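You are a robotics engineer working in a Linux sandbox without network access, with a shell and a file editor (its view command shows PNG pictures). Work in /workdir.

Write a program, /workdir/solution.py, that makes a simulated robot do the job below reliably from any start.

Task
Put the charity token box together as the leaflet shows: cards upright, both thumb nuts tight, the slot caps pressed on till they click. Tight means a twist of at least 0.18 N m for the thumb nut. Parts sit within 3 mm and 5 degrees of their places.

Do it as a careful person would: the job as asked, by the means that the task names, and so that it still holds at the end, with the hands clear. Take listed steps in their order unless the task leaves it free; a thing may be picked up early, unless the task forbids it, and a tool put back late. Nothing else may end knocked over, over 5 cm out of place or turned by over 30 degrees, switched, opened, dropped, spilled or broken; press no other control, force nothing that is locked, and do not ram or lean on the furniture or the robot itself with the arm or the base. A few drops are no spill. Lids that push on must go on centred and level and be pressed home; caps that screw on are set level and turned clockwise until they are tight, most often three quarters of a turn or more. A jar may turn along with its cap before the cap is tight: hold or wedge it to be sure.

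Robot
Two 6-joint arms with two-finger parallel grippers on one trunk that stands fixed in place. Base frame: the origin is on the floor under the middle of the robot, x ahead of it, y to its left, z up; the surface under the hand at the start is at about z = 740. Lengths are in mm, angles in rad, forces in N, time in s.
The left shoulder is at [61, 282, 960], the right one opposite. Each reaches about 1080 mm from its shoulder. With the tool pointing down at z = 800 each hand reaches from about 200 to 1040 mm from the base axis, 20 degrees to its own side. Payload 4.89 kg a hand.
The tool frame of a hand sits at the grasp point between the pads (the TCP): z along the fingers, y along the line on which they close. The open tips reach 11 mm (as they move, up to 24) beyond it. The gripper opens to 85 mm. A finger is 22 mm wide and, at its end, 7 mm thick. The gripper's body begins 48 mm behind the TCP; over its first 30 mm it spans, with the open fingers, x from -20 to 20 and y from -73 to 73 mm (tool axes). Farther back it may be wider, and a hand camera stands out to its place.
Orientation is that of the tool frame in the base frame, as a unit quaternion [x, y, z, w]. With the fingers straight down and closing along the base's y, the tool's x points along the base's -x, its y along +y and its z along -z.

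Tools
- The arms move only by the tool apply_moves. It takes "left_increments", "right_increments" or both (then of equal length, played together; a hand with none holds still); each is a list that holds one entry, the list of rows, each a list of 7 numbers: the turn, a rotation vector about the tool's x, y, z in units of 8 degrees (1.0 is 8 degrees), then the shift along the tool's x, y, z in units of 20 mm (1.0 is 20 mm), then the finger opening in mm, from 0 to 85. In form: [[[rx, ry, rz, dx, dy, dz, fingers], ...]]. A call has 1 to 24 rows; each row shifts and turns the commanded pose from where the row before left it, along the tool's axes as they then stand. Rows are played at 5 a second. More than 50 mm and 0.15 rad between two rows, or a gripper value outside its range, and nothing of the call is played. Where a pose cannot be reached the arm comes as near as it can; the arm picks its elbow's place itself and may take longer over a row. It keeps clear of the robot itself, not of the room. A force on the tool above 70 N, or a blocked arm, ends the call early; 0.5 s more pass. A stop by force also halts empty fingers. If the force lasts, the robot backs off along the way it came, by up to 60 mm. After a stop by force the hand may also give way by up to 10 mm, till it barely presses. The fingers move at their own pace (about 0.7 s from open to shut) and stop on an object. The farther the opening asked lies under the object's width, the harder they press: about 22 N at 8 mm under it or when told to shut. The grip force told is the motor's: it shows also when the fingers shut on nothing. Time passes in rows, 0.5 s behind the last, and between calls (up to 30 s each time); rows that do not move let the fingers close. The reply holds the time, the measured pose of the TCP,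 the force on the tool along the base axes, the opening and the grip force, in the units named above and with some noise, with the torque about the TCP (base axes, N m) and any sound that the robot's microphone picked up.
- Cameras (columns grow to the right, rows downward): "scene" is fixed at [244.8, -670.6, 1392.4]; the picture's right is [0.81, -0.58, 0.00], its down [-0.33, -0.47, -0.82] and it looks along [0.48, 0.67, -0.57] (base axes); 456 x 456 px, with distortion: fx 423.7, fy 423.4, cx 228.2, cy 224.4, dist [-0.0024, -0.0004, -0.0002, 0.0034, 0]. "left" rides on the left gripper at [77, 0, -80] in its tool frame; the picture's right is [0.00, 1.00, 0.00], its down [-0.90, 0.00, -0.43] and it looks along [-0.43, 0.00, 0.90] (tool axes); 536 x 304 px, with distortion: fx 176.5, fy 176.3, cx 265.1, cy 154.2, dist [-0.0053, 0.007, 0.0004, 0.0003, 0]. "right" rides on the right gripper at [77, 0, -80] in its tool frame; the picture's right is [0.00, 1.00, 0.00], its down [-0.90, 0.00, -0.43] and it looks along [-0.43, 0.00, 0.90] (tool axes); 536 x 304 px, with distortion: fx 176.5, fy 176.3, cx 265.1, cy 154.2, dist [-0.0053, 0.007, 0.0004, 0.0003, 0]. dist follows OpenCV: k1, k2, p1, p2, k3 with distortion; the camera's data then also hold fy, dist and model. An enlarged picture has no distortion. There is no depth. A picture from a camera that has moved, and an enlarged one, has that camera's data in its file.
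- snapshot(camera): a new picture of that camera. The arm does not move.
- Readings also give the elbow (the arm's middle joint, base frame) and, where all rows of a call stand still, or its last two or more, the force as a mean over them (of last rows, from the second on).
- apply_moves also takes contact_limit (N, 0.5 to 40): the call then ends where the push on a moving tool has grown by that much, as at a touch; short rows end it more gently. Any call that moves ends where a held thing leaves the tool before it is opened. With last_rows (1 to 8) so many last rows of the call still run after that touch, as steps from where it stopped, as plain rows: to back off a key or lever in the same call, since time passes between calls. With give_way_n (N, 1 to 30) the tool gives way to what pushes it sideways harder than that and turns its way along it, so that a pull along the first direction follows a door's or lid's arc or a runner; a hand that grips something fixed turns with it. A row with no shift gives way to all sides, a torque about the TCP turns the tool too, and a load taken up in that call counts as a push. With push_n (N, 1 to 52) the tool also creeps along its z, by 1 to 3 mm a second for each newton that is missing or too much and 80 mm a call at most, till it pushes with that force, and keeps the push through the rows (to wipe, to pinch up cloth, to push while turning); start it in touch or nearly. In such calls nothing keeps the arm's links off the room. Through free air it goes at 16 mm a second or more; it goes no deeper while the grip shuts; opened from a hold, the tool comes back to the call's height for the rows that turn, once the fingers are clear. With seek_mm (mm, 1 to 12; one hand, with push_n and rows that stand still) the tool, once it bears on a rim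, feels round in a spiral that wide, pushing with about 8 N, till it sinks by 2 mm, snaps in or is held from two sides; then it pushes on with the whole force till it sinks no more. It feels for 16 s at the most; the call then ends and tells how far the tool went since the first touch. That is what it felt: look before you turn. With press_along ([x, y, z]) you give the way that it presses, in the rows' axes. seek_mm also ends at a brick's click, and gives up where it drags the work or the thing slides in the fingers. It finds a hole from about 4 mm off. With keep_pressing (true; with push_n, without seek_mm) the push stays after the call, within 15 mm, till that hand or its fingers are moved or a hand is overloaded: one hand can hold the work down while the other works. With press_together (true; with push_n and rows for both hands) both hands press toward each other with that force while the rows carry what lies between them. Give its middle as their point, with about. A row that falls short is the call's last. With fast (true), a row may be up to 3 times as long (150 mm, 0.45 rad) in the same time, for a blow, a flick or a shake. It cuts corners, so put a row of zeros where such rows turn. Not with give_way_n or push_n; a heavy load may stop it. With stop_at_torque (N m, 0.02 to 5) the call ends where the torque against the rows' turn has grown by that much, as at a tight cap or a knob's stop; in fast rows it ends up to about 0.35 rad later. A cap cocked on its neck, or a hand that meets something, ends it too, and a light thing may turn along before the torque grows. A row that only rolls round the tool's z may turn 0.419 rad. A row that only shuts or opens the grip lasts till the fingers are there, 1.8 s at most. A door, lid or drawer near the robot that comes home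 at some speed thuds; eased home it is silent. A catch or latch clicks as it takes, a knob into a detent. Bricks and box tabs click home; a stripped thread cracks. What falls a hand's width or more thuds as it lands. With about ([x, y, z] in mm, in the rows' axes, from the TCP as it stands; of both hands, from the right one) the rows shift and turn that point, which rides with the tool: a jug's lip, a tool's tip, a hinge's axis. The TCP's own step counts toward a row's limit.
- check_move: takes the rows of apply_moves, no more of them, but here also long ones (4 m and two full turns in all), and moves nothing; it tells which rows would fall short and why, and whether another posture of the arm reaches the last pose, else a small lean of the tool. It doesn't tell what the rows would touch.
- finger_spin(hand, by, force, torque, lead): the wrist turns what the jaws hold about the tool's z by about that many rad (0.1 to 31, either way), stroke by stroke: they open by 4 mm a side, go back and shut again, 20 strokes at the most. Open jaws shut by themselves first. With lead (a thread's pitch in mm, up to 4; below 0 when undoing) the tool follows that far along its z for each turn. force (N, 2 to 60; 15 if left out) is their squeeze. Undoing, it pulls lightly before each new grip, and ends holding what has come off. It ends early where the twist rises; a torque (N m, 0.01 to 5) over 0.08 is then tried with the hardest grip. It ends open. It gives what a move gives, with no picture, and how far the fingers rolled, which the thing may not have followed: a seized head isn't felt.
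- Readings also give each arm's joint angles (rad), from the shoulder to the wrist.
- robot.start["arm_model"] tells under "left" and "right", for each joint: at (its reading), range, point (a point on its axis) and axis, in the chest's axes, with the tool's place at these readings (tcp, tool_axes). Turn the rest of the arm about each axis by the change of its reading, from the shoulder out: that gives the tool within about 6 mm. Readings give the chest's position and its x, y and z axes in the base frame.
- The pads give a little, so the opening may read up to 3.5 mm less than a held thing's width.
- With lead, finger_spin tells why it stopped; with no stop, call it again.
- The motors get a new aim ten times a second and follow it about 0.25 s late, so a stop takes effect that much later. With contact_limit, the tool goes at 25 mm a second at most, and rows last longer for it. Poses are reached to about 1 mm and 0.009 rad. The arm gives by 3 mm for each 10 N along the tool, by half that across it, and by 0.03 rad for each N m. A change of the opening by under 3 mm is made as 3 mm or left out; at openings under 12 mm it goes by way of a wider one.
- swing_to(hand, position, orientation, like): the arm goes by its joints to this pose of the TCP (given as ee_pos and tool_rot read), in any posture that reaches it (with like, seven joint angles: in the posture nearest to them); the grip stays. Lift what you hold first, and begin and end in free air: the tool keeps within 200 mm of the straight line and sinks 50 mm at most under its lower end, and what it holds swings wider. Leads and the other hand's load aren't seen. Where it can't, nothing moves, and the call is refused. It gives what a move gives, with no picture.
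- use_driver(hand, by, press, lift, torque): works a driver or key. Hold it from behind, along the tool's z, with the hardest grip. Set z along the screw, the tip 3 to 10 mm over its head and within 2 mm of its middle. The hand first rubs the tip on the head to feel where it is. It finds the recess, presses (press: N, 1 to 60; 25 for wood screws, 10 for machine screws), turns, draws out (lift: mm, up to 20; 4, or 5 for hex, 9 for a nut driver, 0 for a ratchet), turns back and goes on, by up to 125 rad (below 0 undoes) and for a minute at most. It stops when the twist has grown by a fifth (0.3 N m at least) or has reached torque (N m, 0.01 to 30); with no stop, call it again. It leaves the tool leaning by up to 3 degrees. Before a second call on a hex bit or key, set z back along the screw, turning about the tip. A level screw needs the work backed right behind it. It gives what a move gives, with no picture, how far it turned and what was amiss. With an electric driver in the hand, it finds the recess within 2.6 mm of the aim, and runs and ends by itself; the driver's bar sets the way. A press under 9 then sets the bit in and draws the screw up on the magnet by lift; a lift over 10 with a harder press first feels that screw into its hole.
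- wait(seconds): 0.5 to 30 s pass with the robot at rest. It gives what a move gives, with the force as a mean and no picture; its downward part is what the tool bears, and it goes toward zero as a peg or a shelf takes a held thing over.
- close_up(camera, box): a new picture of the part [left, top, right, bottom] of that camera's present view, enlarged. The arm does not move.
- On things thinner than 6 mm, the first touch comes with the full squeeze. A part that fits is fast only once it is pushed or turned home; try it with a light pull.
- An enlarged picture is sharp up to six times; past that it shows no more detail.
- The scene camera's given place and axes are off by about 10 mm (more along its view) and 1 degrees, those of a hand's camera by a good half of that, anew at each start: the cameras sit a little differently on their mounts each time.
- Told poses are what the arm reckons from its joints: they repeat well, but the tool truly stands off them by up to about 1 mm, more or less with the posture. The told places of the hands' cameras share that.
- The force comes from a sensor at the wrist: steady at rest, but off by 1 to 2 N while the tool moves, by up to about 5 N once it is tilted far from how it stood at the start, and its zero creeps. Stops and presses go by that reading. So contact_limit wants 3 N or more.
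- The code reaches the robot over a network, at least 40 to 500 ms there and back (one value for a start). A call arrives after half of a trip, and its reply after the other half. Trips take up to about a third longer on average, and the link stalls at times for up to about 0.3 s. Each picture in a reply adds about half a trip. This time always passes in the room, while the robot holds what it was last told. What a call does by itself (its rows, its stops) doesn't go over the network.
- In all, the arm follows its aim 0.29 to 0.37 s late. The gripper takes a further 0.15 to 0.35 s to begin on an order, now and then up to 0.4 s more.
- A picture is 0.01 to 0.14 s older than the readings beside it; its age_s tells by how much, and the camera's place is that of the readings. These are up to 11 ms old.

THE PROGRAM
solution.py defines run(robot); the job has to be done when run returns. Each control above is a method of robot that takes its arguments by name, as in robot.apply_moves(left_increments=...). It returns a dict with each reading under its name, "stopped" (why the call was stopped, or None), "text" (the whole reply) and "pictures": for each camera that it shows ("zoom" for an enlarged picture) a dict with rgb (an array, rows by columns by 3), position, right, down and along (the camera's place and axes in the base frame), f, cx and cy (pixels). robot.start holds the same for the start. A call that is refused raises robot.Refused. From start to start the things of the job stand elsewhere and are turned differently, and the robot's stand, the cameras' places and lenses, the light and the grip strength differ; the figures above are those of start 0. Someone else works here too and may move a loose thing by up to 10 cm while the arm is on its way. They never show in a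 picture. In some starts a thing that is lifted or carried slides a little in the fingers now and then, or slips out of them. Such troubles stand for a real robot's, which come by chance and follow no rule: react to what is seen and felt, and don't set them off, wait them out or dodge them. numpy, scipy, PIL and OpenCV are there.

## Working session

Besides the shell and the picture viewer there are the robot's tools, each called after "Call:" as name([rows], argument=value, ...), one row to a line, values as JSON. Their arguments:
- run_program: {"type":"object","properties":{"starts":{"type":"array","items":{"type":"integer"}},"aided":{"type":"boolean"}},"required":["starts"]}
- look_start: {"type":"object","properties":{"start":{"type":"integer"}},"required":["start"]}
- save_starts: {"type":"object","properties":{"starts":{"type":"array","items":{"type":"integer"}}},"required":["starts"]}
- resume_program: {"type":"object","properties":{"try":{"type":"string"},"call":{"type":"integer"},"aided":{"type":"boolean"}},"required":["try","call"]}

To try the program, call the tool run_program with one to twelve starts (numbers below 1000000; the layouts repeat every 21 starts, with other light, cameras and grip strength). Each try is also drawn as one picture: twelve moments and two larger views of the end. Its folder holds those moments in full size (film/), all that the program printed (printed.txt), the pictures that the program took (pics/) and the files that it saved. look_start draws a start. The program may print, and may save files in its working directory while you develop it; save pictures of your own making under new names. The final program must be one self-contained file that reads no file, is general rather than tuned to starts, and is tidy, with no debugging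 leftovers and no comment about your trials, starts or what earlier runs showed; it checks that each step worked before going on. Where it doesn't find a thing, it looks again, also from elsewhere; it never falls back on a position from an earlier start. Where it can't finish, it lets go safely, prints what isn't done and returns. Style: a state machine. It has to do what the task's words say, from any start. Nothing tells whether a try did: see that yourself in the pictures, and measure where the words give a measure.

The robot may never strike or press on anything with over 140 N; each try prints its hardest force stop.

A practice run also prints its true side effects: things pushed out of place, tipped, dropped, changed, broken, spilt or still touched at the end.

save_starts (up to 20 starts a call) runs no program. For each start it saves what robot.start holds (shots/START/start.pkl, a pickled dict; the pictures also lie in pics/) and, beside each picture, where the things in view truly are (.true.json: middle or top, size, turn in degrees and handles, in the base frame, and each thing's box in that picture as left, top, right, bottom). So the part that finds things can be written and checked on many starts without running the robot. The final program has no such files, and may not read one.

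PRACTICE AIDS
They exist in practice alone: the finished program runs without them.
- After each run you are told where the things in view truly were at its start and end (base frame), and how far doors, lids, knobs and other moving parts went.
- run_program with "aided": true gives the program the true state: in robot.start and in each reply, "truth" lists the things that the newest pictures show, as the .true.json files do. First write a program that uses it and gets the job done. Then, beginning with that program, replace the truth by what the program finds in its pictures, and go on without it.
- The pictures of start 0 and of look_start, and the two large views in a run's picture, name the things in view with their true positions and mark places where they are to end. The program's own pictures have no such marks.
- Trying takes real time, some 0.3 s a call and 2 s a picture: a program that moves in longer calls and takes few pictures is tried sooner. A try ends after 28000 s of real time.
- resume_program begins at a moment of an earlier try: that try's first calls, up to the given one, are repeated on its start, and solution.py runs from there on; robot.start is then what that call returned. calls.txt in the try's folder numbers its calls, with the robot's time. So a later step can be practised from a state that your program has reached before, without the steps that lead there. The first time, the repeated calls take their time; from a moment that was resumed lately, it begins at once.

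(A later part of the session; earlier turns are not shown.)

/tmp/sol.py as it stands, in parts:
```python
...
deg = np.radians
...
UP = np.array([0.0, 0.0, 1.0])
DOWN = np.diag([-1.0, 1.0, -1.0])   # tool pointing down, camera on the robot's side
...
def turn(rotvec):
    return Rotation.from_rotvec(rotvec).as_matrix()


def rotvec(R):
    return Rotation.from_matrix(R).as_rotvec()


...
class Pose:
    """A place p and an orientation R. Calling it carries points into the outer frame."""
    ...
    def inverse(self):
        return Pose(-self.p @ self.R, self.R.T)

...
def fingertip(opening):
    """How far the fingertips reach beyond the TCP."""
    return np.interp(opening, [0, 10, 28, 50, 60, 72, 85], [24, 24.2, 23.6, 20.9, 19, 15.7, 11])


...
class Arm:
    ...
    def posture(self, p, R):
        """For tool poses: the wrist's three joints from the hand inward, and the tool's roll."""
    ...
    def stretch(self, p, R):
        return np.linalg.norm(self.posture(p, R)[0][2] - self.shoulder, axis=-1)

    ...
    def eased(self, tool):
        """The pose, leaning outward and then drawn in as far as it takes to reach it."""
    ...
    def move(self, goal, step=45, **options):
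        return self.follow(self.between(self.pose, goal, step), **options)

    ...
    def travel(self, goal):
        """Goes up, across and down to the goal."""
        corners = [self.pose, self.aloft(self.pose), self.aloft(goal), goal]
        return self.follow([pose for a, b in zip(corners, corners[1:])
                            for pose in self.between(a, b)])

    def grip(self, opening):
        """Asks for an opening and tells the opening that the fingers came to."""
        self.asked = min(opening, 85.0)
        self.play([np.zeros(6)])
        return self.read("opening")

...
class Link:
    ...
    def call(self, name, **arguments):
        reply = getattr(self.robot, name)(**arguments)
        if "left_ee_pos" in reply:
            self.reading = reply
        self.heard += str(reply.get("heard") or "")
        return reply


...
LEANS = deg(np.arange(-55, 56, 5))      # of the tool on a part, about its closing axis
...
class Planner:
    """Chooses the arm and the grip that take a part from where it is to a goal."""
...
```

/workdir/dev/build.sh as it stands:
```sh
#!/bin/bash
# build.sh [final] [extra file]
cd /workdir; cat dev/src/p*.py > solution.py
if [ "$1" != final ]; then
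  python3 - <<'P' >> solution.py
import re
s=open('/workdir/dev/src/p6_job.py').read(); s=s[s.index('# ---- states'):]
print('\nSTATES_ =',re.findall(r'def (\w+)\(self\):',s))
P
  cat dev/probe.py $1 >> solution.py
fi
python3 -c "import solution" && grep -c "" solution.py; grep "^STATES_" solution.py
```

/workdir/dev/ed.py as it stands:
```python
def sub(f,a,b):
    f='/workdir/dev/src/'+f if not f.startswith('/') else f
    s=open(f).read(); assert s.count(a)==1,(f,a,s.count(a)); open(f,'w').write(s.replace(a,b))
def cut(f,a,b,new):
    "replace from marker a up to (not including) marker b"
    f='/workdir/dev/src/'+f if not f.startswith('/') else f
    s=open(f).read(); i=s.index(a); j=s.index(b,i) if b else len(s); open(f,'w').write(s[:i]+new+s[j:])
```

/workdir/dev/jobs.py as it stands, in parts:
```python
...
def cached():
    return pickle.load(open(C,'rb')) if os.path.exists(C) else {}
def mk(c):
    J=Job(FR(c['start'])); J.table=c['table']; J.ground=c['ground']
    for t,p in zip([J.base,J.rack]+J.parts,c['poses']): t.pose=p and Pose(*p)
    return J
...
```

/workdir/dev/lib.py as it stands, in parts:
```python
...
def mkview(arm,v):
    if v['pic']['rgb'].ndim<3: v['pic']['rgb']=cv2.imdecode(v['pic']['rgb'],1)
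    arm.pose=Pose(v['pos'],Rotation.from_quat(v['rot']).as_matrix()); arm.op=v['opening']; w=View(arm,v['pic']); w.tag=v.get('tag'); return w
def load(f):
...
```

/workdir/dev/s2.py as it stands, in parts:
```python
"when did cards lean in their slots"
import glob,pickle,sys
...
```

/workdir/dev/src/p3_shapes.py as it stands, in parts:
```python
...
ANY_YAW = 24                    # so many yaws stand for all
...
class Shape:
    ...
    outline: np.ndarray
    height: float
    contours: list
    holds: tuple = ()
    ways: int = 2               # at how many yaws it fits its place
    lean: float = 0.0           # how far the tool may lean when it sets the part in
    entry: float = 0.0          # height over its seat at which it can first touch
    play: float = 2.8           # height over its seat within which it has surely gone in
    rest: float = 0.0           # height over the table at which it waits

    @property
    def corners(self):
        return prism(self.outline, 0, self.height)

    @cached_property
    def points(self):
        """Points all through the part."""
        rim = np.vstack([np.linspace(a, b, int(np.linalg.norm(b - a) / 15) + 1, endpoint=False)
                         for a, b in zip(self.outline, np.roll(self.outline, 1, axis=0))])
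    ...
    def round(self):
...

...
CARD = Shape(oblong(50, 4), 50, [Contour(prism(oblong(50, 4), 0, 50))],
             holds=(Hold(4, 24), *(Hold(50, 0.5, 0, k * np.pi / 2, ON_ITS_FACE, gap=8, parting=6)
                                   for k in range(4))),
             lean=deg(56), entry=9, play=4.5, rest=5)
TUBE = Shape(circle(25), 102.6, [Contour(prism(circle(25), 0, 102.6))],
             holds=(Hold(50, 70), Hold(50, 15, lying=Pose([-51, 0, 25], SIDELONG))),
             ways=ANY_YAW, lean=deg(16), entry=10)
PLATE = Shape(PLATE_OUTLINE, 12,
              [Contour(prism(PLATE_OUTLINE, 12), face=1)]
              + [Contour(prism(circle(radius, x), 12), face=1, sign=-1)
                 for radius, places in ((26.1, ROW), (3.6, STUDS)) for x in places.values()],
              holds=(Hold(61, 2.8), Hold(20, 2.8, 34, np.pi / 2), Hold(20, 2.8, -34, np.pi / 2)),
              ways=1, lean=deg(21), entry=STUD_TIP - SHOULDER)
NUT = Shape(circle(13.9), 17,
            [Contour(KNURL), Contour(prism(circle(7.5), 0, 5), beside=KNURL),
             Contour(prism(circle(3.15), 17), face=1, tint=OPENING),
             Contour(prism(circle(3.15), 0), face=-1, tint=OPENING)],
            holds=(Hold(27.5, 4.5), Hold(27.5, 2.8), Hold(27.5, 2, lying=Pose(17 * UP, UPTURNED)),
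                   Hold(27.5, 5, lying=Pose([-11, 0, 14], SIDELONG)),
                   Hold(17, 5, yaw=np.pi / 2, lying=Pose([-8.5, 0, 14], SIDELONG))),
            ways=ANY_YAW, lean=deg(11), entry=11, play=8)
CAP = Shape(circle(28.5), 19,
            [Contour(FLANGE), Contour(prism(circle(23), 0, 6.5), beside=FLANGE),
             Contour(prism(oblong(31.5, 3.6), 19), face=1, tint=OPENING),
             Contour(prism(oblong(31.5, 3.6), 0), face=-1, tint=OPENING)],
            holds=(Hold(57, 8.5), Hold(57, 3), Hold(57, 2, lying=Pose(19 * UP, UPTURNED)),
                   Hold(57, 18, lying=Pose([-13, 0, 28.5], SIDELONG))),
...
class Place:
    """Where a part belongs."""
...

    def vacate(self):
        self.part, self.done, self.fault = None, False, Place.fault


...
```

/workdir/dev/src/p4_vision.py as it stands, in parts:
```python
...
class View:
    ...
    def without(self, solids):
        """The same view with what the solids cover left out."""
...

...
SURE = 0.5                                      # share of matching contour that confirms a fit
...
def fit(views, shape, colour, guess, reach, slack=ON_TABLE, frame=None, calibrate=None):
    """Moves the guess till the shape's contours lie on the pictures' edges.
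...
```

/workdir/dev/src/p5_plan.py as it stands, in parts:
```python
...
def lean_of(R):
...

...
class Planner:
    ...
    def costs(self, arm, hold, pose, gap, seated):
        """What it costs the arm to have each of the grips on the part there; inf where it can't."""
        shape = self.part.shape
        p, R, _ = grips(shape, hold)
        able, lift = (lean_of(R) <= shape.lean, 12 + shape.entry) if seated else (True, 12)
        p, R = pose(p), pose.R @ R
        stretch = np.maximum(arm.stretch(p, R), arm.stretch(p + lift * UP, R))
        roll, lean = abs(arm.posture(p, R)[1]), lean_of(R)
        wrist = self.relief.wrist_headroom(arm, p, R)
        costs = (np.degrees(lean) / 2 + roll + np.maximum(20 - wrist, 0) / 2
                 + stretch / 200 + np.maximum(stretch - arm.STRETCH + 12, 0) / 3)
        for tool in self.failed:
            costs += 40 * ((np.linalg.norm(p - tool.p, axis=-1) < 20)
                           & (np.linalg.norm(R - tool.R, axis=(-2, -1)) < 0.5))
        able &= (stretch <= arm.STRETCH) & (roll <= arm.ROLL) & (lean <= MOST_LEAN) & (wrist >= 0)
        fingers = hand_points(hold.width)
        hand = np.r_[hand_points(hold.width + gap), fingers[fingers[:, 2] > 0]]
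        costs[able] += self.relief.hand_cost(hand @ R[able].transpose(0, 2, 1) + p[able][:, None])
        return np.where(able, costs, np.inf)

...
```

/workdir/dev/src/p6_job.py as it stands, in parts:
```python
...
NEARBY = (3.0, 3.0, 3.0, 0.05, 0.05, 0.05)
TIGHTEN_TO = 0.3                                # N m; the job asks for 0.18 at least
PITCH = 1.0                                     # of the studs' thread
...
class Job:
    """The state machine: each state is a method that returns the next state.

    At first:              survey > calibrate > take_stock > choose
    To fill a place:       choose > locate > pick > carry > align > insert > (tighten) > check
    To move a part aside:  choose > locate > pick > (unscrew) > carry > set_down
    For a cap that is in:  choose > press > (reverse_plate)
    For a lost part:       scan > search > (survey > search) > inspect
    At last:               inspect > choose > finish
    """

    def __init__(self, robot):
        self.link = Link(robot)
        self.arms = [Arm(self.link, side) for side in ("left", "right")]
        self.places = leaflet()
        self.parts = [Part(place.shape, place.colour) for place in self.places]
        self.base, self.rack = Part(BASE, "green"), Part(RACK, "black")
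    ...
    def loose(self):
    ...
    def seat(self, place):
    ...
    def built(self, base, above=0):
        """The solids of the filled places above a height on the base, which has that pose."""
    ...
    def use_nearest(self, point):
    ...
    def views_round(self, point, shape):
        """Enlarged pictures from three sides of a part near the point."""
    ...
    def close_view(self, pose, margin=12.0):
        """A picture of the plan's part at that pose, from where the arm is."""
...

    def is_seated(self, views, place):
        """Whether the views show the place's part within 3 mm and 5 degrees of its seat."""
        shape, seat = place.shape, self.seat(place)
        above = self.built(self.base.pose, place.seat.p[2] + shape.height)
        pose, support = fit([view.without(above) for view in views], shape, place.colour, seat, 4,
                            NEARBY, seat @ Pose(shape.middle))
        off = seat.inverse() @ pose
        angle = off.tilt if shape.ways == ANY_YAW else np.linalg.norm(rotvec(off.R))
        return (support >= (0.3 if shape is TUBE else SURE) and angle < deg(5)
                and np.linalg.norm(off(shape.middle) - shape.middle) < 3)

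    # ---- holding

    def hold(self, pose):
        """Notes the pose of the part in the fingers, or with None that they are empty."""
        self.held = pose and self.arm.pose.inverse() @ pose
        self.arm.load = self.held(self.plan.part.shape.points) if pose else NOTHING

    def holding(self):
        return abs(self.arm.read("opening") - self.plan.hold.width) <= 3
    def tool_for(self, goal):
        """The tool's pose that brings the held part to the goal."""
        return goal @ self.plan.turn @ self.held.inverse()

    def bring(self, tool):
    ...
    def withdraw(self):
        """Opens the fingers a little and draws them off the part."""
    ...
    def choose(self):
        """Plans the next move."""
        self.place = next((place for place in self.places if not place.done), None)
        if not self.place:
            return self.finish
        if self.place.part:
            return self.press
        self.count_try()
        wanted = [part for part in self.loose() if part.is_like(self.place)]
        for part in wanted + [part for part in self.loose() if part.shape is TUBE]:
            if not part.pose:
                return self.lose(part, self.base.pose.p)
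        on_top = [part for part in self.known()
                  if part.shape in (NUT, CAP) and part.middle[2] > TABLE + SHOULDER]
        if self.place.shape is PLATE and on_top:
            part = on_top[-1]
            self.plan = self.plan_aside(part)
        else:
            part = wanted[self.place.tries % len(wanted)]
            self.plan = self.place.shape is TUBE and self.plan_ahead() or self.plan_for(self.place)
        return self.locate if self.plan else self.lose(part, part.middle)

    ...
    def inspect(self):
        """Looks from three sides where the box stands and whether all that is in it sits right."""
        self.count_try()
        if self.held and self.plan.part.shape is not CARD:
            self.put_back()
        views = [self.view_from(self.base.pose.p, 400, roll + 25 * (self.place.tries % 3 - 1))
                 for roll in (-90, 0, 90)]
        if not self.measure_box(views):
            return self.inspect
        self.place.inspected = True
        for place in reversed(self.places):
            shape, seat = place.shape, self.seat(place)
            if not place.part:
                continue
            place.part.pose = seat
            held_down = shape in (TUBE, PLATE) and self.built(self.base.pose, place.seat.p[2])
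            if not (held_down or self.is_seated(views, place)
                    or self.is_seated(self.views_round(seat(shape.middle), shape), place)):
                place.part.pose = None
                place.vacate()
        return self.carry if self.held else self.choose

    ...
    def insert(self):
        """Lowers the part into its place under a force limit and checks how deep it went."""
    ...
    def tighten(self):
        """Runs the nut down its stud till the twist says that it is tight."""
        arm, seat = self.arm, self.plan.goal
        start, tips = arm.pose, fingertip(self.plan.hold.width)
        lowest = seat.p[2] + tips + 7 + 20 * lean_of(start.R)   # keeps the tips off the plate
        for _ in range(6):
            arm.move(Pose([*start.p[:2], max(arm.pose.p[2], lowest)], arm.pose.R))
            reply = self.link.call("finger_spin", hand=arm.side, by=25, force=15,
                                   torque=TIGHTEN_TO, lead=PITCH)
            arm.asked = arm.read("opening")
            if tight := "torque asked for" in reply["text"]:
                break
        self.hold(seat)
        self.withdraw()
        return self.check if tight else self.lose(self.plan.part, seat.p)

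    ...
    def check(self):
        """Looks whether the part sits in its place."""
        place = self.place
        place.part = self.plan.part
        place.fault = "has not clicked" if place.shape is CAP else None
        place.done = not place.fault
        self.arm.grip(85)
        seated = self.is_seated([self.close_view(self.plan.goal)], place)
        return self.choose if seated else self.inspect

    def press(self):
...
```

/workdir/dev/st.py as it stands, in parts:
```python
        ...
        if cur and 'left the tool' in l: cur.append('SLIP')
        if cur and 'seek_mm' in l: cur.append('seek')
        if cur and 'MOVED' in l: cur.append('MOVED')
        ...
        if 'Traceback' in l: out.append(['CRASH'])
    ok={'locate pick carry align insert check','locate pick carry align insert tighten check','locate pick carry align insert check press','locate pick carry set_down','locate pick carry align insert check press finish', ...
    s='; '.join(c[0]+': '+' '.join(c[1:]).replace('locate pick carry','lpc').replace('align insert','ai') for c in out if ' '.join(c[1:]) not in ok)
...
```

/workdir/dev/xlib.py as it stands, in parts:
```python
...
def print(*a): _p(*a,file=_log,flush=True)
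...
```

```bash
cd /workdir/dev && cp -r src src_v3 && python3 - <<'E'
from ed import *
sub('p3_shapes.py', "ways=ANY_YAW, lean=deg(11), entry=11", "ways=ANY_YAW, lean=deg(1), entry=11")
sub('p3_shapes.py', """    rest: float = 0.0           # height over the table at which it waits
""", """    rest: float = 0.0           # height over the table at which it waits
    tilts: tuple = (0.0,)       # about x, at which it can come to rest in its place
""")
sub('p3_shapes.py', "lean=deg(56), entry=9, play=4.5, rest=5)", "lean=deg(56), entry=9, play=4.5, rest=5, tilts=(0.0, deg(10), deg(-10)))")
sub('p5_plan.py', """        roll, lean = abs(arm.posture(p, R)[1]), lean_of(R)
""", """        if seated and shape is NUT:     # over a stud just out of reach, the nearer arm may ease
            stretch -= max(0, min(a.stretch(pose(55 * UP), DOWN) for a in self.arms) - arm.STRETCH)
        roll, lean = abs(arm.posture(p, R)[1]), lean_of(R)
""")
cut('p6_job.py', "    def is_seated(self, views, place):", "    # ---- holding", '''    def measure_placed(self, views, place):
        """The resting pose that the place's part is within 3 mm and 5 degrees of, if any."""
        shape = place.shape
        above = self.built(self.base.pose, place.seat.p[2] + shape.height)
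        views = [view.without(above) for view in views]
        rests = [self.seat(place) @ Pose(R=turn([tilt, 0, 0])) for tilt in shape.tilts]
        pose, support = max((fit(views, shape, place.colour, rest, 4, NEARBY,
                                 rest @ Pose(shape.middle)) for rest in rests), key=lambda f: f[1])
        for rest in rests if support >= (0.3 if shape is TUBE else SURE) else ():
            off = rest.inverse() @ pose
            angle = off.tilt if shape.ways == ANY_YAW else np.linalg.norm(rotvec(off.R))
            if angle < deg(5) and np.linalg.norm(off(shape.middle) - shape.middle) < 3:
                return rest
        return None

''')
sub('p6_job.py', '''        """The tool's pose that brings the held part to the goal."""
        return goal @ self.plan.turn @ self.held.inverse()
''', '''        """The tool's pose, within reach, that brings the held part to the goal."""
        R = self.arm.eased(goal @ self.plan.turn @ self.held.inverse()).R
        return Pose(goal.p - R @ self.held.p, R)
''')
sub('p6_job.py', '''        if self.place.part:
            return self.press
''', '''        if self.place.part:
            return self.press if self.place.shape is CAP else self.straighten
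''')
cut('p6_job.py', "        for place in reversed(self.places):\n            shape, seat", "        return self.carry if self.held", '''        in_the_way = any(part.shape is TUBE for part in self.loose())   # of straightening a card
        for place in (place for place in reversed(self.places) if place.part):
            part = place.part
            part.pose = self.seat(place)
            if part.shape in (TUBE, PLATE) and self.built(self.base.pose, place.seat.p[2]):
                continue
            part.pose = (self.measure_placed(views, place)
                         or self.measure_placed(self.views_round(part.middle, part.shape), place))
            if not part.pose:
                place.vacate()
            elif part.shape is CARD and not (in_the_way or self.held):
                place.mark("is not upright" if part.pose.tilt else None)
''')
cut('p6_job.py', "        start, tips = arm.pose, fingertip", "        self.hold(seat)\n        self.withdraw()\n        return self.check if tight", '''        width = self.plan.hold.width
        point = np.r_[arm.pose.p[:2], seat.p[2] + fingertip(width) + 7]     # tips off the plate
        for _ in range(6):
            reply = self.link.call("finger_spin", hand=arm.side, by=25, force=15,
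                                   torque=TIGHTEN_TO, lead=PITCH)
            arm.grip(width + 13)
            if tight := "torque asked for" in reply["text"]:
                break
            arm.move(Pose(point, arm.pose.R), contact_limit=6)
''')
sub('p6_job.py', '''        place.fault = "has not clicked" if place.shape is CAP else None
        place.done = not place.fault
        self.arm.grip(85)
        seated = self.is_seated([self.close_view(self.plan.goal)], place)
        return self.choose if seated else self.inspect
''', '''        place.mark("has not clicked" if place.shape is CAP else None)
        self.arm.grip(85)
        pose = self.measure_placed([self.close_view(self.plan.goal)], place)
        return self.choose if pose and not pose.tilt else self.inspect

    def straighten(self):
        """Stands a leaning card up: the jaws, slanted clear of the plate, close loosely on it."""
        edge = self.seat(self.place) @ Pose((CARD.height - 5) * UP, turn([deg(30), 0, 0]))
        tool, before = (edge @ Pose((fingertip(10) + gap) * UP, DOWN) for gap in (-3.3, 25))
        self.use_nearest(tool.p)
        self.arm.grip(34)
        self.arm.travel(before)
        if not self.arm.move(tool, step=5, contact_limit=5):
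            for opening in (10.5, 10.5, 34):    # the pause lets the card stop rocking
                self.arm.grip(opening)
        self.arm.move(before, step=15)
        return self.inspect
''')
sub('p3_shapes.py', '''    def vacate(self):
        self.part, self.done, self.fault = None, False, Place.fault
''', '''    def mark(self, fault):
        self.done, self.fault = not fault, fault

    def vacate(self):
        self.part = None
        self.mark(Place.fault)
''')
sub('p6_job.py', '''    For a cap that is in:  choose > press > (reverse_plate)
''', '''    For a cap that is in:  choose > press > (reverse_plate)
    For a card that leans: choose > straighten > inspect
''')
E
cat > s3.py <<'E'
"measure_placed on recorded inspect and check views"
import sys; sys.path.insert(0,'/workdir/dev')
from jobs import *
from collections import Counter
K=cached(); N=Counter()
for d in sorted(glob.glob('/workdir/runs/02[12]*')):
    D=pickle.load(open(d+'/data.pkl','rb')); arms={s:FA(s) for s in('left','right')}
    for s,(p,R) in D['mounts'].items(): arms[s].mount=Pose(p,R)
    V=lambda k: mkview(arms[D['views'][k]['side']],D['views'][k]); n=0
    for f in D['fits']:
        if f['shape']!='CARD' or f['state'] not in('inspect','check'): continue
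        n+=1
        if n>24: break
        J=mk(K[0]); pl=[p for p in J.places if p.shape is CARD and p.colour==f['colour']][0]
        J.base.pose=Pose(*f['guess'])@pl.seat.inverse()
        T=sum((D['views'][k]['truth'] for k in f['views'][::-1]),[])
        if any('plate' in t['name'] and t['centre'][2]>850 for t in T): J.places[6].part=J.parts[6]
        t=[t for t in T if t['name']==f['colour']+' cause card']
        if not t: continue
        t=t[0]; off=J.seat(pl).inverse()(t['centre'])
        true='out' if abs(off[2]-25)>2 else 0 if t['tilt']<5 else int(np.sign(off[1]))
        r=J.measure_placed([V(k) for k in f['views']],pl)
        got='out' if not r else int(np.sign(round((J.seat(pl).inverse()@r).R[1,2],2)))
        N[f['state'],true,got]+=1
        if true!=got: print(d[-11:],f['state'],f['colour'],D['views'][f['views'][-1]]['n'],'true',true,t['tilt'],off.round(1),'got',got)
print(N)
E
python3 s3.py
```

```text
/022_start4 inspect yellow 365 true -1 10 [-1.1 -4.9 25.2] got out
/022_start5 check red 101 true 0 0 [ 1.   0.8 25.2] got out
/022_start9 inspect red 255 true -1 10 [ 0.1 -4.1 25.2] got out
/022_start9 check blue 500 true 0 3 [ 1.7 -2.2 25.2] got out
/022_start9 inspect blue 629 true 0 3 [ 1.1 -2.9 25.2] got out
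Counter({('inspect', 0, 0): 146, ('check', 0, 0): 59, ('inspect', -1, -1): 14, ('inspect', 1, 1): 11, ('inspect', -1, 'out'): 2, ('check', 0, 'out'): 2, ('inspect', 'out', 'out'): 2, ('check', 'out', 'out'): 1, ('inspect', 0, 'out'): 1})
```

```bash
cd /workdir/dev && cat > x8.py <<'E'

# dev: force a lean on the nuts
_costs = Planner.costs
def _fc(self, arm, hold, pose, gap, seated):
    force = seated and self.part.shape is NUT and _S['job'].base.pose.p[0] < 880 and 'left' in _S['job'].place.name and _S['job'].place.tries < 3
    NUT.lean = deg(11 if force else 1)
    c = _costs(self, arm, hold, pose, gap, seated)
    return c + 1000 * (abs(abs(LEANS) - deg(10)) > 0.01)[:, None] if force else c
Planner.costs = _fc
E
./build.sh dev/x8.py
```

```text
1791
STATES_ = ['survey', 'calibrate', 'take_stock', 'choose', 'locate', 'inspect', 'scan', 'search', 'pick', 'carry', 'set_down', 'align', 'insert', 'tighten', 'unscrew', 'check', 'straighten', 'press', 'reverse_plate', 'finish']
```

Call:
run_program(starts=[15,36,57,78,13,9,17,5], aided=true)

```text
start 15: the program ran to its end; ended at 1271 s after 527 calls; force stops 0; side effects: none; picture: runs/023_start15/film.png
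truly, at the start (base frame, mm): token tube middle [1056.0, 397.0, 791.0], turned 20.0 degrees; token tube middle [835.0, 309.0, 791.0], turned 82.0 degrees; token tube middle [870.0, 399.0, 791.0], turned 31.0 degrees; top plate middle [886.0, 205.0, 746.0], turned 1.0 degrees; blue cause card middle [918.0, -288.0, 770.0], turned 3.0 degrees; yellow cause card middle [920.0, -330.0, 770.0], turned 3.0 degrees; red cause card middle [915.0, -246.0, 770.0], turned 3.0 degrees; thumb nut middle [746.0, -182.0, 748.0], turned 106.0 degrees; thumb nut middle [710.0, -235.0, 748.0], turned 60.0 degrees; blue slot cap middle [764.0, -449.0, 749.0], turned -41.0 degrees; yellow slot cap middle [834.0, -235.0, 749.0], turned -19.0 degrees; red slot cap middle [760.0, 15.0, 749.0], turned -42.0 degrees
truly, at the end (base frame, mm): token tube middle [913.0, 39.0, 809.0], turned -47.0 degrees; token tube middle [898.0, -97.0, 809.0], turned 80.0 degrees; token tube middle [905.0, -28.0, 809.0], turned -36.0 degrees; top plate middle [905.0, -29.0, 862.0], turned -96.0 degrees; blue cause card middle [850.0, 45.0, 783.0], turned -96.0 degrees; yellow cause card middle [844.0, -23.0, 783.0], turned 85.0 degrees; red cause card middle [836.0, -89.0, 783.0], turned -95.0 degrees; thumb nut middle [919.0, 106.0, 876.0], turned 139.0 degrees; thumb nut middle [891.0, -163.0, 876.0], turned 48.0 degrees; blue slot cap middle [911.0, 39.0, 872.0], turned 85.0 degrees; yellow slot cap middle [905.0, -29.0, 872.0], turned 83.0 degrees; red slot cap middle [898.0, -97.0, 872.0], turned -95.0 degrees
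The token box is put together.

start 36: the program ran to its end; ended at 1112 s after 445 calls; force stops 0; side effects: none; picture: runs/023_start36/film.png
truly, at the start (base frame, mm): token tube middle [1056.0, 397.0, 791.0], turned 20.0 degrees; token tube middle [835.0, 309.0, 791.0], turned 82.0 degrees; token tube middle [870.0, 399.0, 791.0], turned 31.0 degrees; top plate middle [886.0, 205.0, 746.0], turned 1.0 degrees; blue cause card middle [918.0, -288.0, 770.0], turned 3.0 degrees; yellow cause card middle [920.0, -330.0, 770.0], turned 3.0 degrees; red cause card middle [915.0, -246.0, 770.0], turned 3.0 degrees; thumb nut middle [746.0, -182.0, 748.0], turned 106.0 degrees; thumb nut middle [710.0, -235.0, 748.0], turned 60.0 degrees; blue slot cap middle [764.0, -449.0, 749.0], turned -41.0 degrees; yellow slot cap middle [834.0, -235.0, 749.0], turned -19.0 degrees; red slot cap middle [760.0, 15.0, 749.0], turned -42.0 degrees
truly, at the end (base frame, mm): token tube middle [912.0, 39.0, 809.0], turned -62.0 degrees; token tube middle [897.0, -97.0, 809.0], turned 78.0 degrees; token tube middle [905.0, -28.0, 809.0], turned -38.0 degrees; top plate middle [905.0, -28.0, 862.0], turned -96.0 degrees; blue cause card middle [850.0, 46.0, 783.0], turned -97.0 degrees; yellow cause card middle [843.0, -23.0, 783.0], turned 84.0 degrees; red cause card middle [836.0, -90.0, 783.0], turned -96.0 degrees; thumb nut middle [919.0, 105.0, 876.0], turned 144.0 degrees; thumb nut middle [891.0, -163.0, 876.0], turned 28.0 degrees; blue slot cap middle [912.0, 39.0, 872.0], turned 85.0 degrees; yellow slot cap middle [905.0, -28.0, 872.0], turned -96.0 degrees; red slot cap middle [897.0, -96.0, 872.0], turned -95.0 degrees
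The token box is put together.

start 57: the program ran to its end; ended at 999 s after 386 calls; force stops 0; side effects: none; picture: runs/023_start57/film.png
truly, at the start (base frame, mm): token tube middle [1056.0, 397.0, 791.0], turned 20.0 degrees; token tube middle [835.0, 309.0, 791.0], turned 82.0 degrees; token tube middle [870.0, 399.0, 791.0], turned 31.0 degrees; top plate middle [886.0, 205.0, 746.0], turned 1.0 degrees; blue cause card middle [918.0, -288.0, 770.0], turned 3.0 degrees; yellow cause card middle [920.0, -330.0, 770.0], turned 3.0 degrees; red cause card middle [915.0, -246.0, 770.0], turned 3.0 degrees; thumb nut middle [746.0, -182.0, 748.0], turned 106.0 degrees; thumb nut middle [710.0, -235.0, 748.0], turned 60.0 degrees; blue slot cap middle [764.0, -449.0, 749.0], turned -41.0 degrees; yellow slot cap middle [834.0, -235.0, 749.0], turned -19.0 degrees; red slot cap middle [760.0, 15.0, 749.0], turned -42.0 degrees; card rack middle [918.0, -288.0, 748.0], turned -87.0 degrees; token box base middle [885.0, -28.0, 809.0], turned -95.0 degrees
truly, at the end (base frame, mm): token tube middle [913.0, 39.0, 809.0], turned -54.0 degrees; token tube middle [898.0, -96.0, 809.0], turned 70.0 degrees; token tube middle [905.0, -28.0, 809.0], turned -53.0 degrees; top plate middle [905.0, -28.0, 862.0], turned -96.0 degrees; blue cause card middle [851.0, 45.0, 783.0], turned -96.0 degrees; yellow cause card middle [844.0, -23.0, 783.0], turned 83.0 degrees; red cause card middle [836.0, -90.0, 783.0], turned -96.0 degrees; thumb nut middle [920.0, 105.0, 876.0], turned 75.0 degrees; thumb nut middle [891.0, -163.0, 876.0], turned 49.0 degrees; blue slot cap middle [912.0, 39.0, 872.0], turned -96.0 degrees; yellow slot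 cap middle [905.0, -28.0, 872.0], turned -96.0 degrees; red slot cap middle [898.0, -96.0, 872.0], turned -96.0 degrees
The token box is put together.

start 78: the program ran to its end; ended at 1140 s after 461 calls; force stops 0; side effects: none; picture: runs/023_start78/film.png
truly, at the start (base frame, mm): token tube middle [1056.0, 397.0, 791.0], turned 20.0 degrees; token tube middle [835.0, 310.0, 791.0], turned 82.0 degrees; token tube middle [870.0, 399.0, 791.0], turned 31.0 degrees; top plate middle [886.0, 205.0, 746.0], turned 1.0 degrees; blue cause card middle [918.0, -287.0, 770.0], turned 3.0 degrees; yellow cause card middle [920.0, -329.0, 770.0], turned 3.0 degrees; red cause card middle [916.0, -245.0, 770.0], turned 3.0 degrees; thumb nut middle [747.0, -182.0, 748.0], turned 106.0 degrees; thumb nut middle [710.0, -234.0, 748.0], turned 60.0 degrees; blue slot cap middle [764.0, -449.0, 749.0], turned -41.0 degrees; yellow slot cap middle [834.0, -235.0, 749.0], turned -19.0 degrees; red slot cap middle [760.0, 15.0, 749.0], turned -42.0 degrees
truly, at the end (base frame, mm): token tube middle [911.0, 39.0, 809.0], turned -48.0 degrees; token tube middle [898.0, -97.0, 809.0], turned 75.0 degrees; token tube middle [904.0, -28.0, 809.0], turned -51.0 degrees; top plate middle [904.0, -29.0, 862.0], turned -95.0 degrees; blue cause card middle [849.0, 45.0, 783.0], turned -96.0 degrees; yellow cause card middle [843.0, -23.0, 783.0], turned 84.0 degrees; red cause card middle [836.0, -90.0, 783.0], turned -95.0 degrees; thumb nut middle [917.0, 106.0, 876.0], turned 80.0 degrees; thumb nut middle [891.0, -163.0, 876.0], turned 29.0 degrees; blue slot cap middle [910.0, 39.0, 872.0], turned 85.0 degrees; yellow slot cap middle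 [904.0, -29.0, 872.0], turned -95.0 degrees; red slot cap middle [898.0, -96.0, 872.0], turned -96.0 degrees
The token box is put together.

start 13: the program ran to its end; ended at 1110 s after 365 calls; force stops 0; side effects: none; picture: runs/023_start13/film.png
truly, at the start (base frame, mm): token tube middle [630.0, 208.0, 791.0], turned -56.0 degrees; token tube middle [621.0, 369.0, 791.0], turned -124.0 degrees; token tube middle [731.0, 466.0, 791.0], turned 146.0 degrees; top plate middle [838.0, 337.0, 746.0], turned -7.0 degrees; blue cause card middle [890.0, -172.0, 770.0], turned 6.0 degrees; yellow cause card middle [895.0, -214.0, 770.0], turned 6.0 degrees; red cause card middle [885.0, -130.0, 770.0], turned 6.0 degrees; thumb nut middle [635.0, -145.0, 748.0], turned -144.0 degrees; thumb nut middle [950.0, -64.0, 748.0], turned 122.0 degrees; blue slot cap middle [659.0, -56.0, 749.0], turned 37.0 degrees; yellow slot cap middle [779.0, -351.0, 749.0], turned -178.0 degrees; red slot cap middle [863.0, -299.0, 749.0], turned -52.0 degrees
truly, at the end (base frame, mm): token tube middle [792.0, 86.0, 809.0], turned -102.0 degrees; token tube middle [794.0, 17.0, 809.0], turned -175.0 degrees; token tube middle [791.0, 154.0, 809.0], turned 67.0 degrees; top plate middle [792.0, 86.0, 862.0], turned -89.0 degrees; blue cause card middle [730.0, 152.0, 783.0], turned -89.0 degrees; yellow cause card middle [731.0, 85.0, 783.0], turned 92.0 degrees; red cause card middle [732.0, 16.0, 783.0], turned 91.0 degrees; thumb nut middle [791.0, 221.0, 876.0], turned -124.0 degrees; thumb nut middle [795.0, -49.0, 876.0], turned 100.0 degrees; blue slot cap middle [791.0, 154.0, 872.0], turned 92.0 degrees; yellow slot cap middle [792.0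, 86.0, 872.0], turned -89.0 degrees; red slot cap middle [793.0, 18.0, 872.0], turned -89.0 degrees
The token box is put together.

start 9: the program ran to its end; ended at 901 s after 359 calls; force stops 0; side effects: none; picture: runs/023_start9/film.png
truly, at the start (base frame, mm): token tube middle [869.0, 423.0, 791.0], turned 69.0 degrees; token tube middle [834.0, 293.0, 791.0], turned 79.0 degrees; token tube middle [1004.0, 31.0, 791.0], turned -125.0 degrees; top plate middle [903.0, 181.0, 746.0], turned -2.0 degrees; blue cause card middle [831.0, -261.0, 770.0], turned -34.0 degrees; yellow cause card middle [808.0, -295.0, 770.0], turned -34.0 degrees; red cause card middle [854.0, -226.0, 770.0], turned -34.0 degrees; thumb nut middle [912.0, -310.0, 748.0], turned -143.0 degrees; thumb nut middle [763.0, -67.0, 748.0], turned 171.0 degrees; blue slot cap middle [804.0, -415.0, 749.0], turned -61.0 degrees; yellow slot cap middle [720.0, -299.0, 749.0], turned -116.0 degrees; red slot cap middle [995.0, -174.0, 749.0], turned -90.0 degrees; card rack middle [831.0, -261.0, 748.0], turned -124.0 degrees
truly, at the end (base frame, mm): token tube middle [885.0, -27.0, 809.0], turned 2.0 degrees; token tube middle [880.0, -94.0, 809.0], turned 42.0 degrees; token tube middle [888.0, 41.0, 809.0], turned -177.0 degrees; top plate middle [884.0, -26.0, 862.0], turned -94.0 degrees; blue cause card middle [827.0, 45.0, 783.0], turned 86.0 degrees; yellow cause card middle [822.0, -22.0, 783.0], turned 86.0 degrees; red cause card middle [818.0, -90.0, 783.0], turned 86.0 degrees; thumb nut middle [875.0, -161.0, 876.0], turned -153.0 degrees; thumb nut middle [893.0, 108.0, 876.0], turned 159.0 degrees; blue slot cap middle [889.0, 42.0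, 872.0], turned -93.0 degrees; yellow slot cap middle [884.0, -26.0, 872.0], turned -94.0 degrees; red slot cap middle [879.0, -94.0, 872.0], turned -93.0 degrees
The token box is put together.

start 17: the program ran to its end; ended at 938 s after 374 calls; force stops 0; side effects: none; picture: runs/023_start17/film.png
truly, at the start (base frame, mm): token tube middle [709.0, 101.0, 791.0], turned -28.0 degrees; token tube middle [922.0, 332.0, 791.0], turned -144.0 degrees; token tube middle [1093.0, 248.0, 791.0], turned -61.0 degrees; top plate middle [845.0, 223.0, 746.0], turned -5.0 degrees; blue cause card middle [780.0, -281.0, 770.0], turned 2.0 degrees; yellow cause card middle [781.0, -323.0, 770.0], turned 2.0 degrees; red cause card middle [778.0, -239.0, 770.0], turned 2.0 degrees; thumb nut middle [641.0, -334.0, 748.0], turned 54.0 degrees; thumb nut middle [972.0, 23.0, 748.0], turned -77.0 degrees; blue slot cap middle [688.0, -120.0, 749.0], turned 180.0 degrees; yellow slot cap middle [872.0, -243.0, 749.0], turned -139.0 degrees; red slot cap middle [987.0, -168.0, 749.0], turned 98.0 degrees; card rack middle [780.0, -281.0, 748.0], turned -88.0 degrees; token box base middle [826.0, 18.0, 809.0], turned -95.0 degrees
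truly, at the end (base frame, mm): token tube middle [839.0, -51.0, 809.0], turned -21.0 degrees; token tube middle [844.0, 17.0, 809.0], turned 152.0 degrees; token tube middle [850.0, 84.0, 809.0], turned -120.0 degrees; top plate middle [845.0, 16.0, 862.0], turned -95.0 degrees; blue cause card middle [788.0, 90.0, 783.0], turned -95.0 degrees; yellow cause card middle [783.0, 21.0, 783.0], turned 84.0 degrees; red cause card middle [777.0, -47.0, 783.0], turned 85.0 degrees; thumb nut middle [833.0, -118.0, 876.0], turned 44.0 degrees; thumb nut middle [855.0, 151.0, 876.0], turned -89.0 degrees; blue slot cap middle [850.0, 83.0, 872.0], turned -94.0 degrees; yellow slot cap middle [845.0, 16.0, 872.0], turned -95.0 degrees; red slot cap middle [839.0, -52.0, 872.0], turned 86.0 degrees
The token box is put together.

start 5: the program ran to its end; ended at 1974 s after 574 calls; force stops 0; side effects: none; picture: runs/023_start5/film.png
truly, at the start (base frame, mm): token tube middle [696.0, 596.0, 791.0], turned 10.0 degrees; token tube middle [956.0, 370.0, 791.0], turned -82.0 degrees; token tube middle [942.0, 530.0, 791.0], turned 179.0 degrees; top plate middle [688.0, 341.0, 746.0], turned 91.0 degrees; blue cause card middle [859.0, -71.0, 770.0], turned 2.0 degrees; yellow cause card middle [861.0, -113.0, 770.0], turned 2.0 degrees; red cause card middle [858.0, -29.0, 770.0], turned 2.0 degrees; thumb nut middle [767.0, -5.0, 748.0], turned 154.0 degrees; thumb nut middle [961.0, 302.0, 748.0], turned 128.0 degrees; blue slot cap middle [780.0, -239.0, 749.0], turned -34.0 degrees; yellow slot cap middle [1039.0, -167.0, 749.0], turned 121.0 degrees; red slot cap middle [981.0, 102.0, 749.0], turned -35.0 degrees; token box base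 middle [831.0, 208.0, 809.0], turned -85.0 degrees; card rack middle [859.0, -71.0, 748.0], turned -88.0 degrees
truly, at the end (base frame, mm): token tube middle [854.0, 142.0, 809.0], turned -58.0 degrees; token tube middle [844.0, 277.0, 809.0], turned -151.0 degrees; token tube middle [849.0, 210.0, 809.0], turned 102.0 degrees; top plate middle [850.0, 210.0, 862.0], turned -85.0 degrees; blue cause card middle [783.0, 272.0, 783.0], turned -85.0 degrees; yellow cause card middle [788.0, 204.0, 783.0], turned -85.0 degrees; red cause card middle [794.0, 136.0, 783.0], turned 95.0 degrees; thumb nut middle [861.0, 75.0, 876.0], turned -33.0 degrees; thumb nut middle [838.0, 344.0, 876.0], turned 89.0 degrees; blue slot cap middle [845.0, 278.0, 872.0], turned 95.0 degrees; yellow slot cap middle [850.0, 210.0, 872.0], turned 95.0 degrees; red slot cap middle [856.0, 142.0, 872.0], turned 95.0 degrees
The token box is put together.
```

```bash
cd /workdir; sed -i "s/'locate pick carry set_down',/'locate pick carry set_down','locate pick carry align insert check press inspect finish',/; s/if cur and 'seek_mm' in l: cur.append('seek')/if cur and 'seek_mm' in l and len(sys.argv)>3: cur.append('seek')/" dev/st.py; python3 dev/st.py 023 600; python3 dev/s2.py 023; for s in 15 57; do echo "## $s"; grep -E "^== .*nut|finger_spin" runs/023_start$s/log.txt | sed "s/\['hand'.*'lead'\]//" | cut -c1-200 | head -5; done
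```

```text
023_start13 | blue card: lpc ai check inspect; left nut: locate pick scan search inspect
023_start15 | blue card: locate MOVED pick carry ai check inspect; red card: lpc ai ai ai ai ai inspect carry ai ai ai ai ai inspect carry ai ai ai ai ai inspect carry ai ai ai ai ai check inspect; left nut: lpc ai tighten check inspect
023_start17 | blue card: lpc ai check inspect; T blue: lpc ai ai check
023_start36 | blue card: lpc ai check inspect; red card: lpc ai ai check; T blue: lpc SLIP scan search inspect; RELAY PLATE white: lpc SLIP scan search inspect; left nut: lpc ai tighten check inspect
023_start5 | blue card: lpc ai ai check inspect; right nut: locate pick scan search inspect straighten inspect; blue cap: lpc ai check press reverse_plate; red cap: locate MOVED pick carry ai check press inspect finish
023_start57 | blue card: lpc ai ai check inspect; left nut: lpc ai tighten check inspect
023_start78 | blue card: lpc ai check inspect; red card: lpc ai check inspect; T red: locate MOVED; T yellow: locate MOVED; T yellow: lpc SLIP scan search inspect; top plate: locate pick scan search inspect; left nut: lpc ai tighten check inspect
023_start9 | blue card: lpc ai check inspect; red card: lpc ai ai check
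/023_start5 ['blu:10@216check', 'blu:0@253inspect'] {}
## 15
== left thumb nut from [ 745.97 -181.95  740.  ] left lean 0/0 w 27.5 cost 26 cpu 0.4
    #396 finger_spin t=730.5  p=[918.6, 104.3, 896.2] F=[-0.2, -0.2, 0.0] T=[0.02, -0.04, 0.01] op=41.6 fingers rolled: 18.5 | strokes: 7
    #399 finger_spin t=797.8  p=[920.3, 105.7, 895.5] F=[0.5, 0.0, 0.6] T=[0.01, 0.08, 0.01] op=40.8 fingers rolled: 15.708 | strokes: 6
    #402 finger_spin t=853.5  p=[918.3, 105.4, 898.8] F=[-0.1, -0.2, -0.1] T=[0.04, -0.01, 0.0] op=40.3 fingers rolled: 4.224 | strokes: 6 | stopped: the twist at the wrist rose to the torque asked fo
== right thumb nut from [ 709.84 -235.11  740.  ] right lean 0/0 w 27.5 cost 19 cpu 0.2
## 57
== left thumb nut from [ 746.7  -182.53  740.  ] left lean 0/0 w 27.5 cost 26 cpu 0.4
    #256 finger_spin t=515.6  p=[919.5, 103.5, 896.3] F=[-0.9, 0.3, -0.3] T=[-0.02, -0.11, 0.01] op=40.8 fingers rolled: 18.5 | strokes: 7
    #259 finger_spin t=583.2  p=[921.1, 104.0, 895.3] F=[-0.4, 0.1, -0.5] T=[-0.01, -0.03, 0.02] op=40.8 fingers rolled: 15.708 | strokes: 6
    #262 finger_spin t=632.0  p=[919.1, 105.4, 900.4] F=[-0.2, 0.2, -0.3] T=[-0.01, -0.03, 0.02] op=40.8 fingers rolled: 4.381 | strokes: 5 | stopped: the twist at the wrist rose to the torque asked f
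== right thumb nut from [ 710.48 -235.18  740.  ] right lean 0/0 w 27.5 cost 19 cpu 0.2
```

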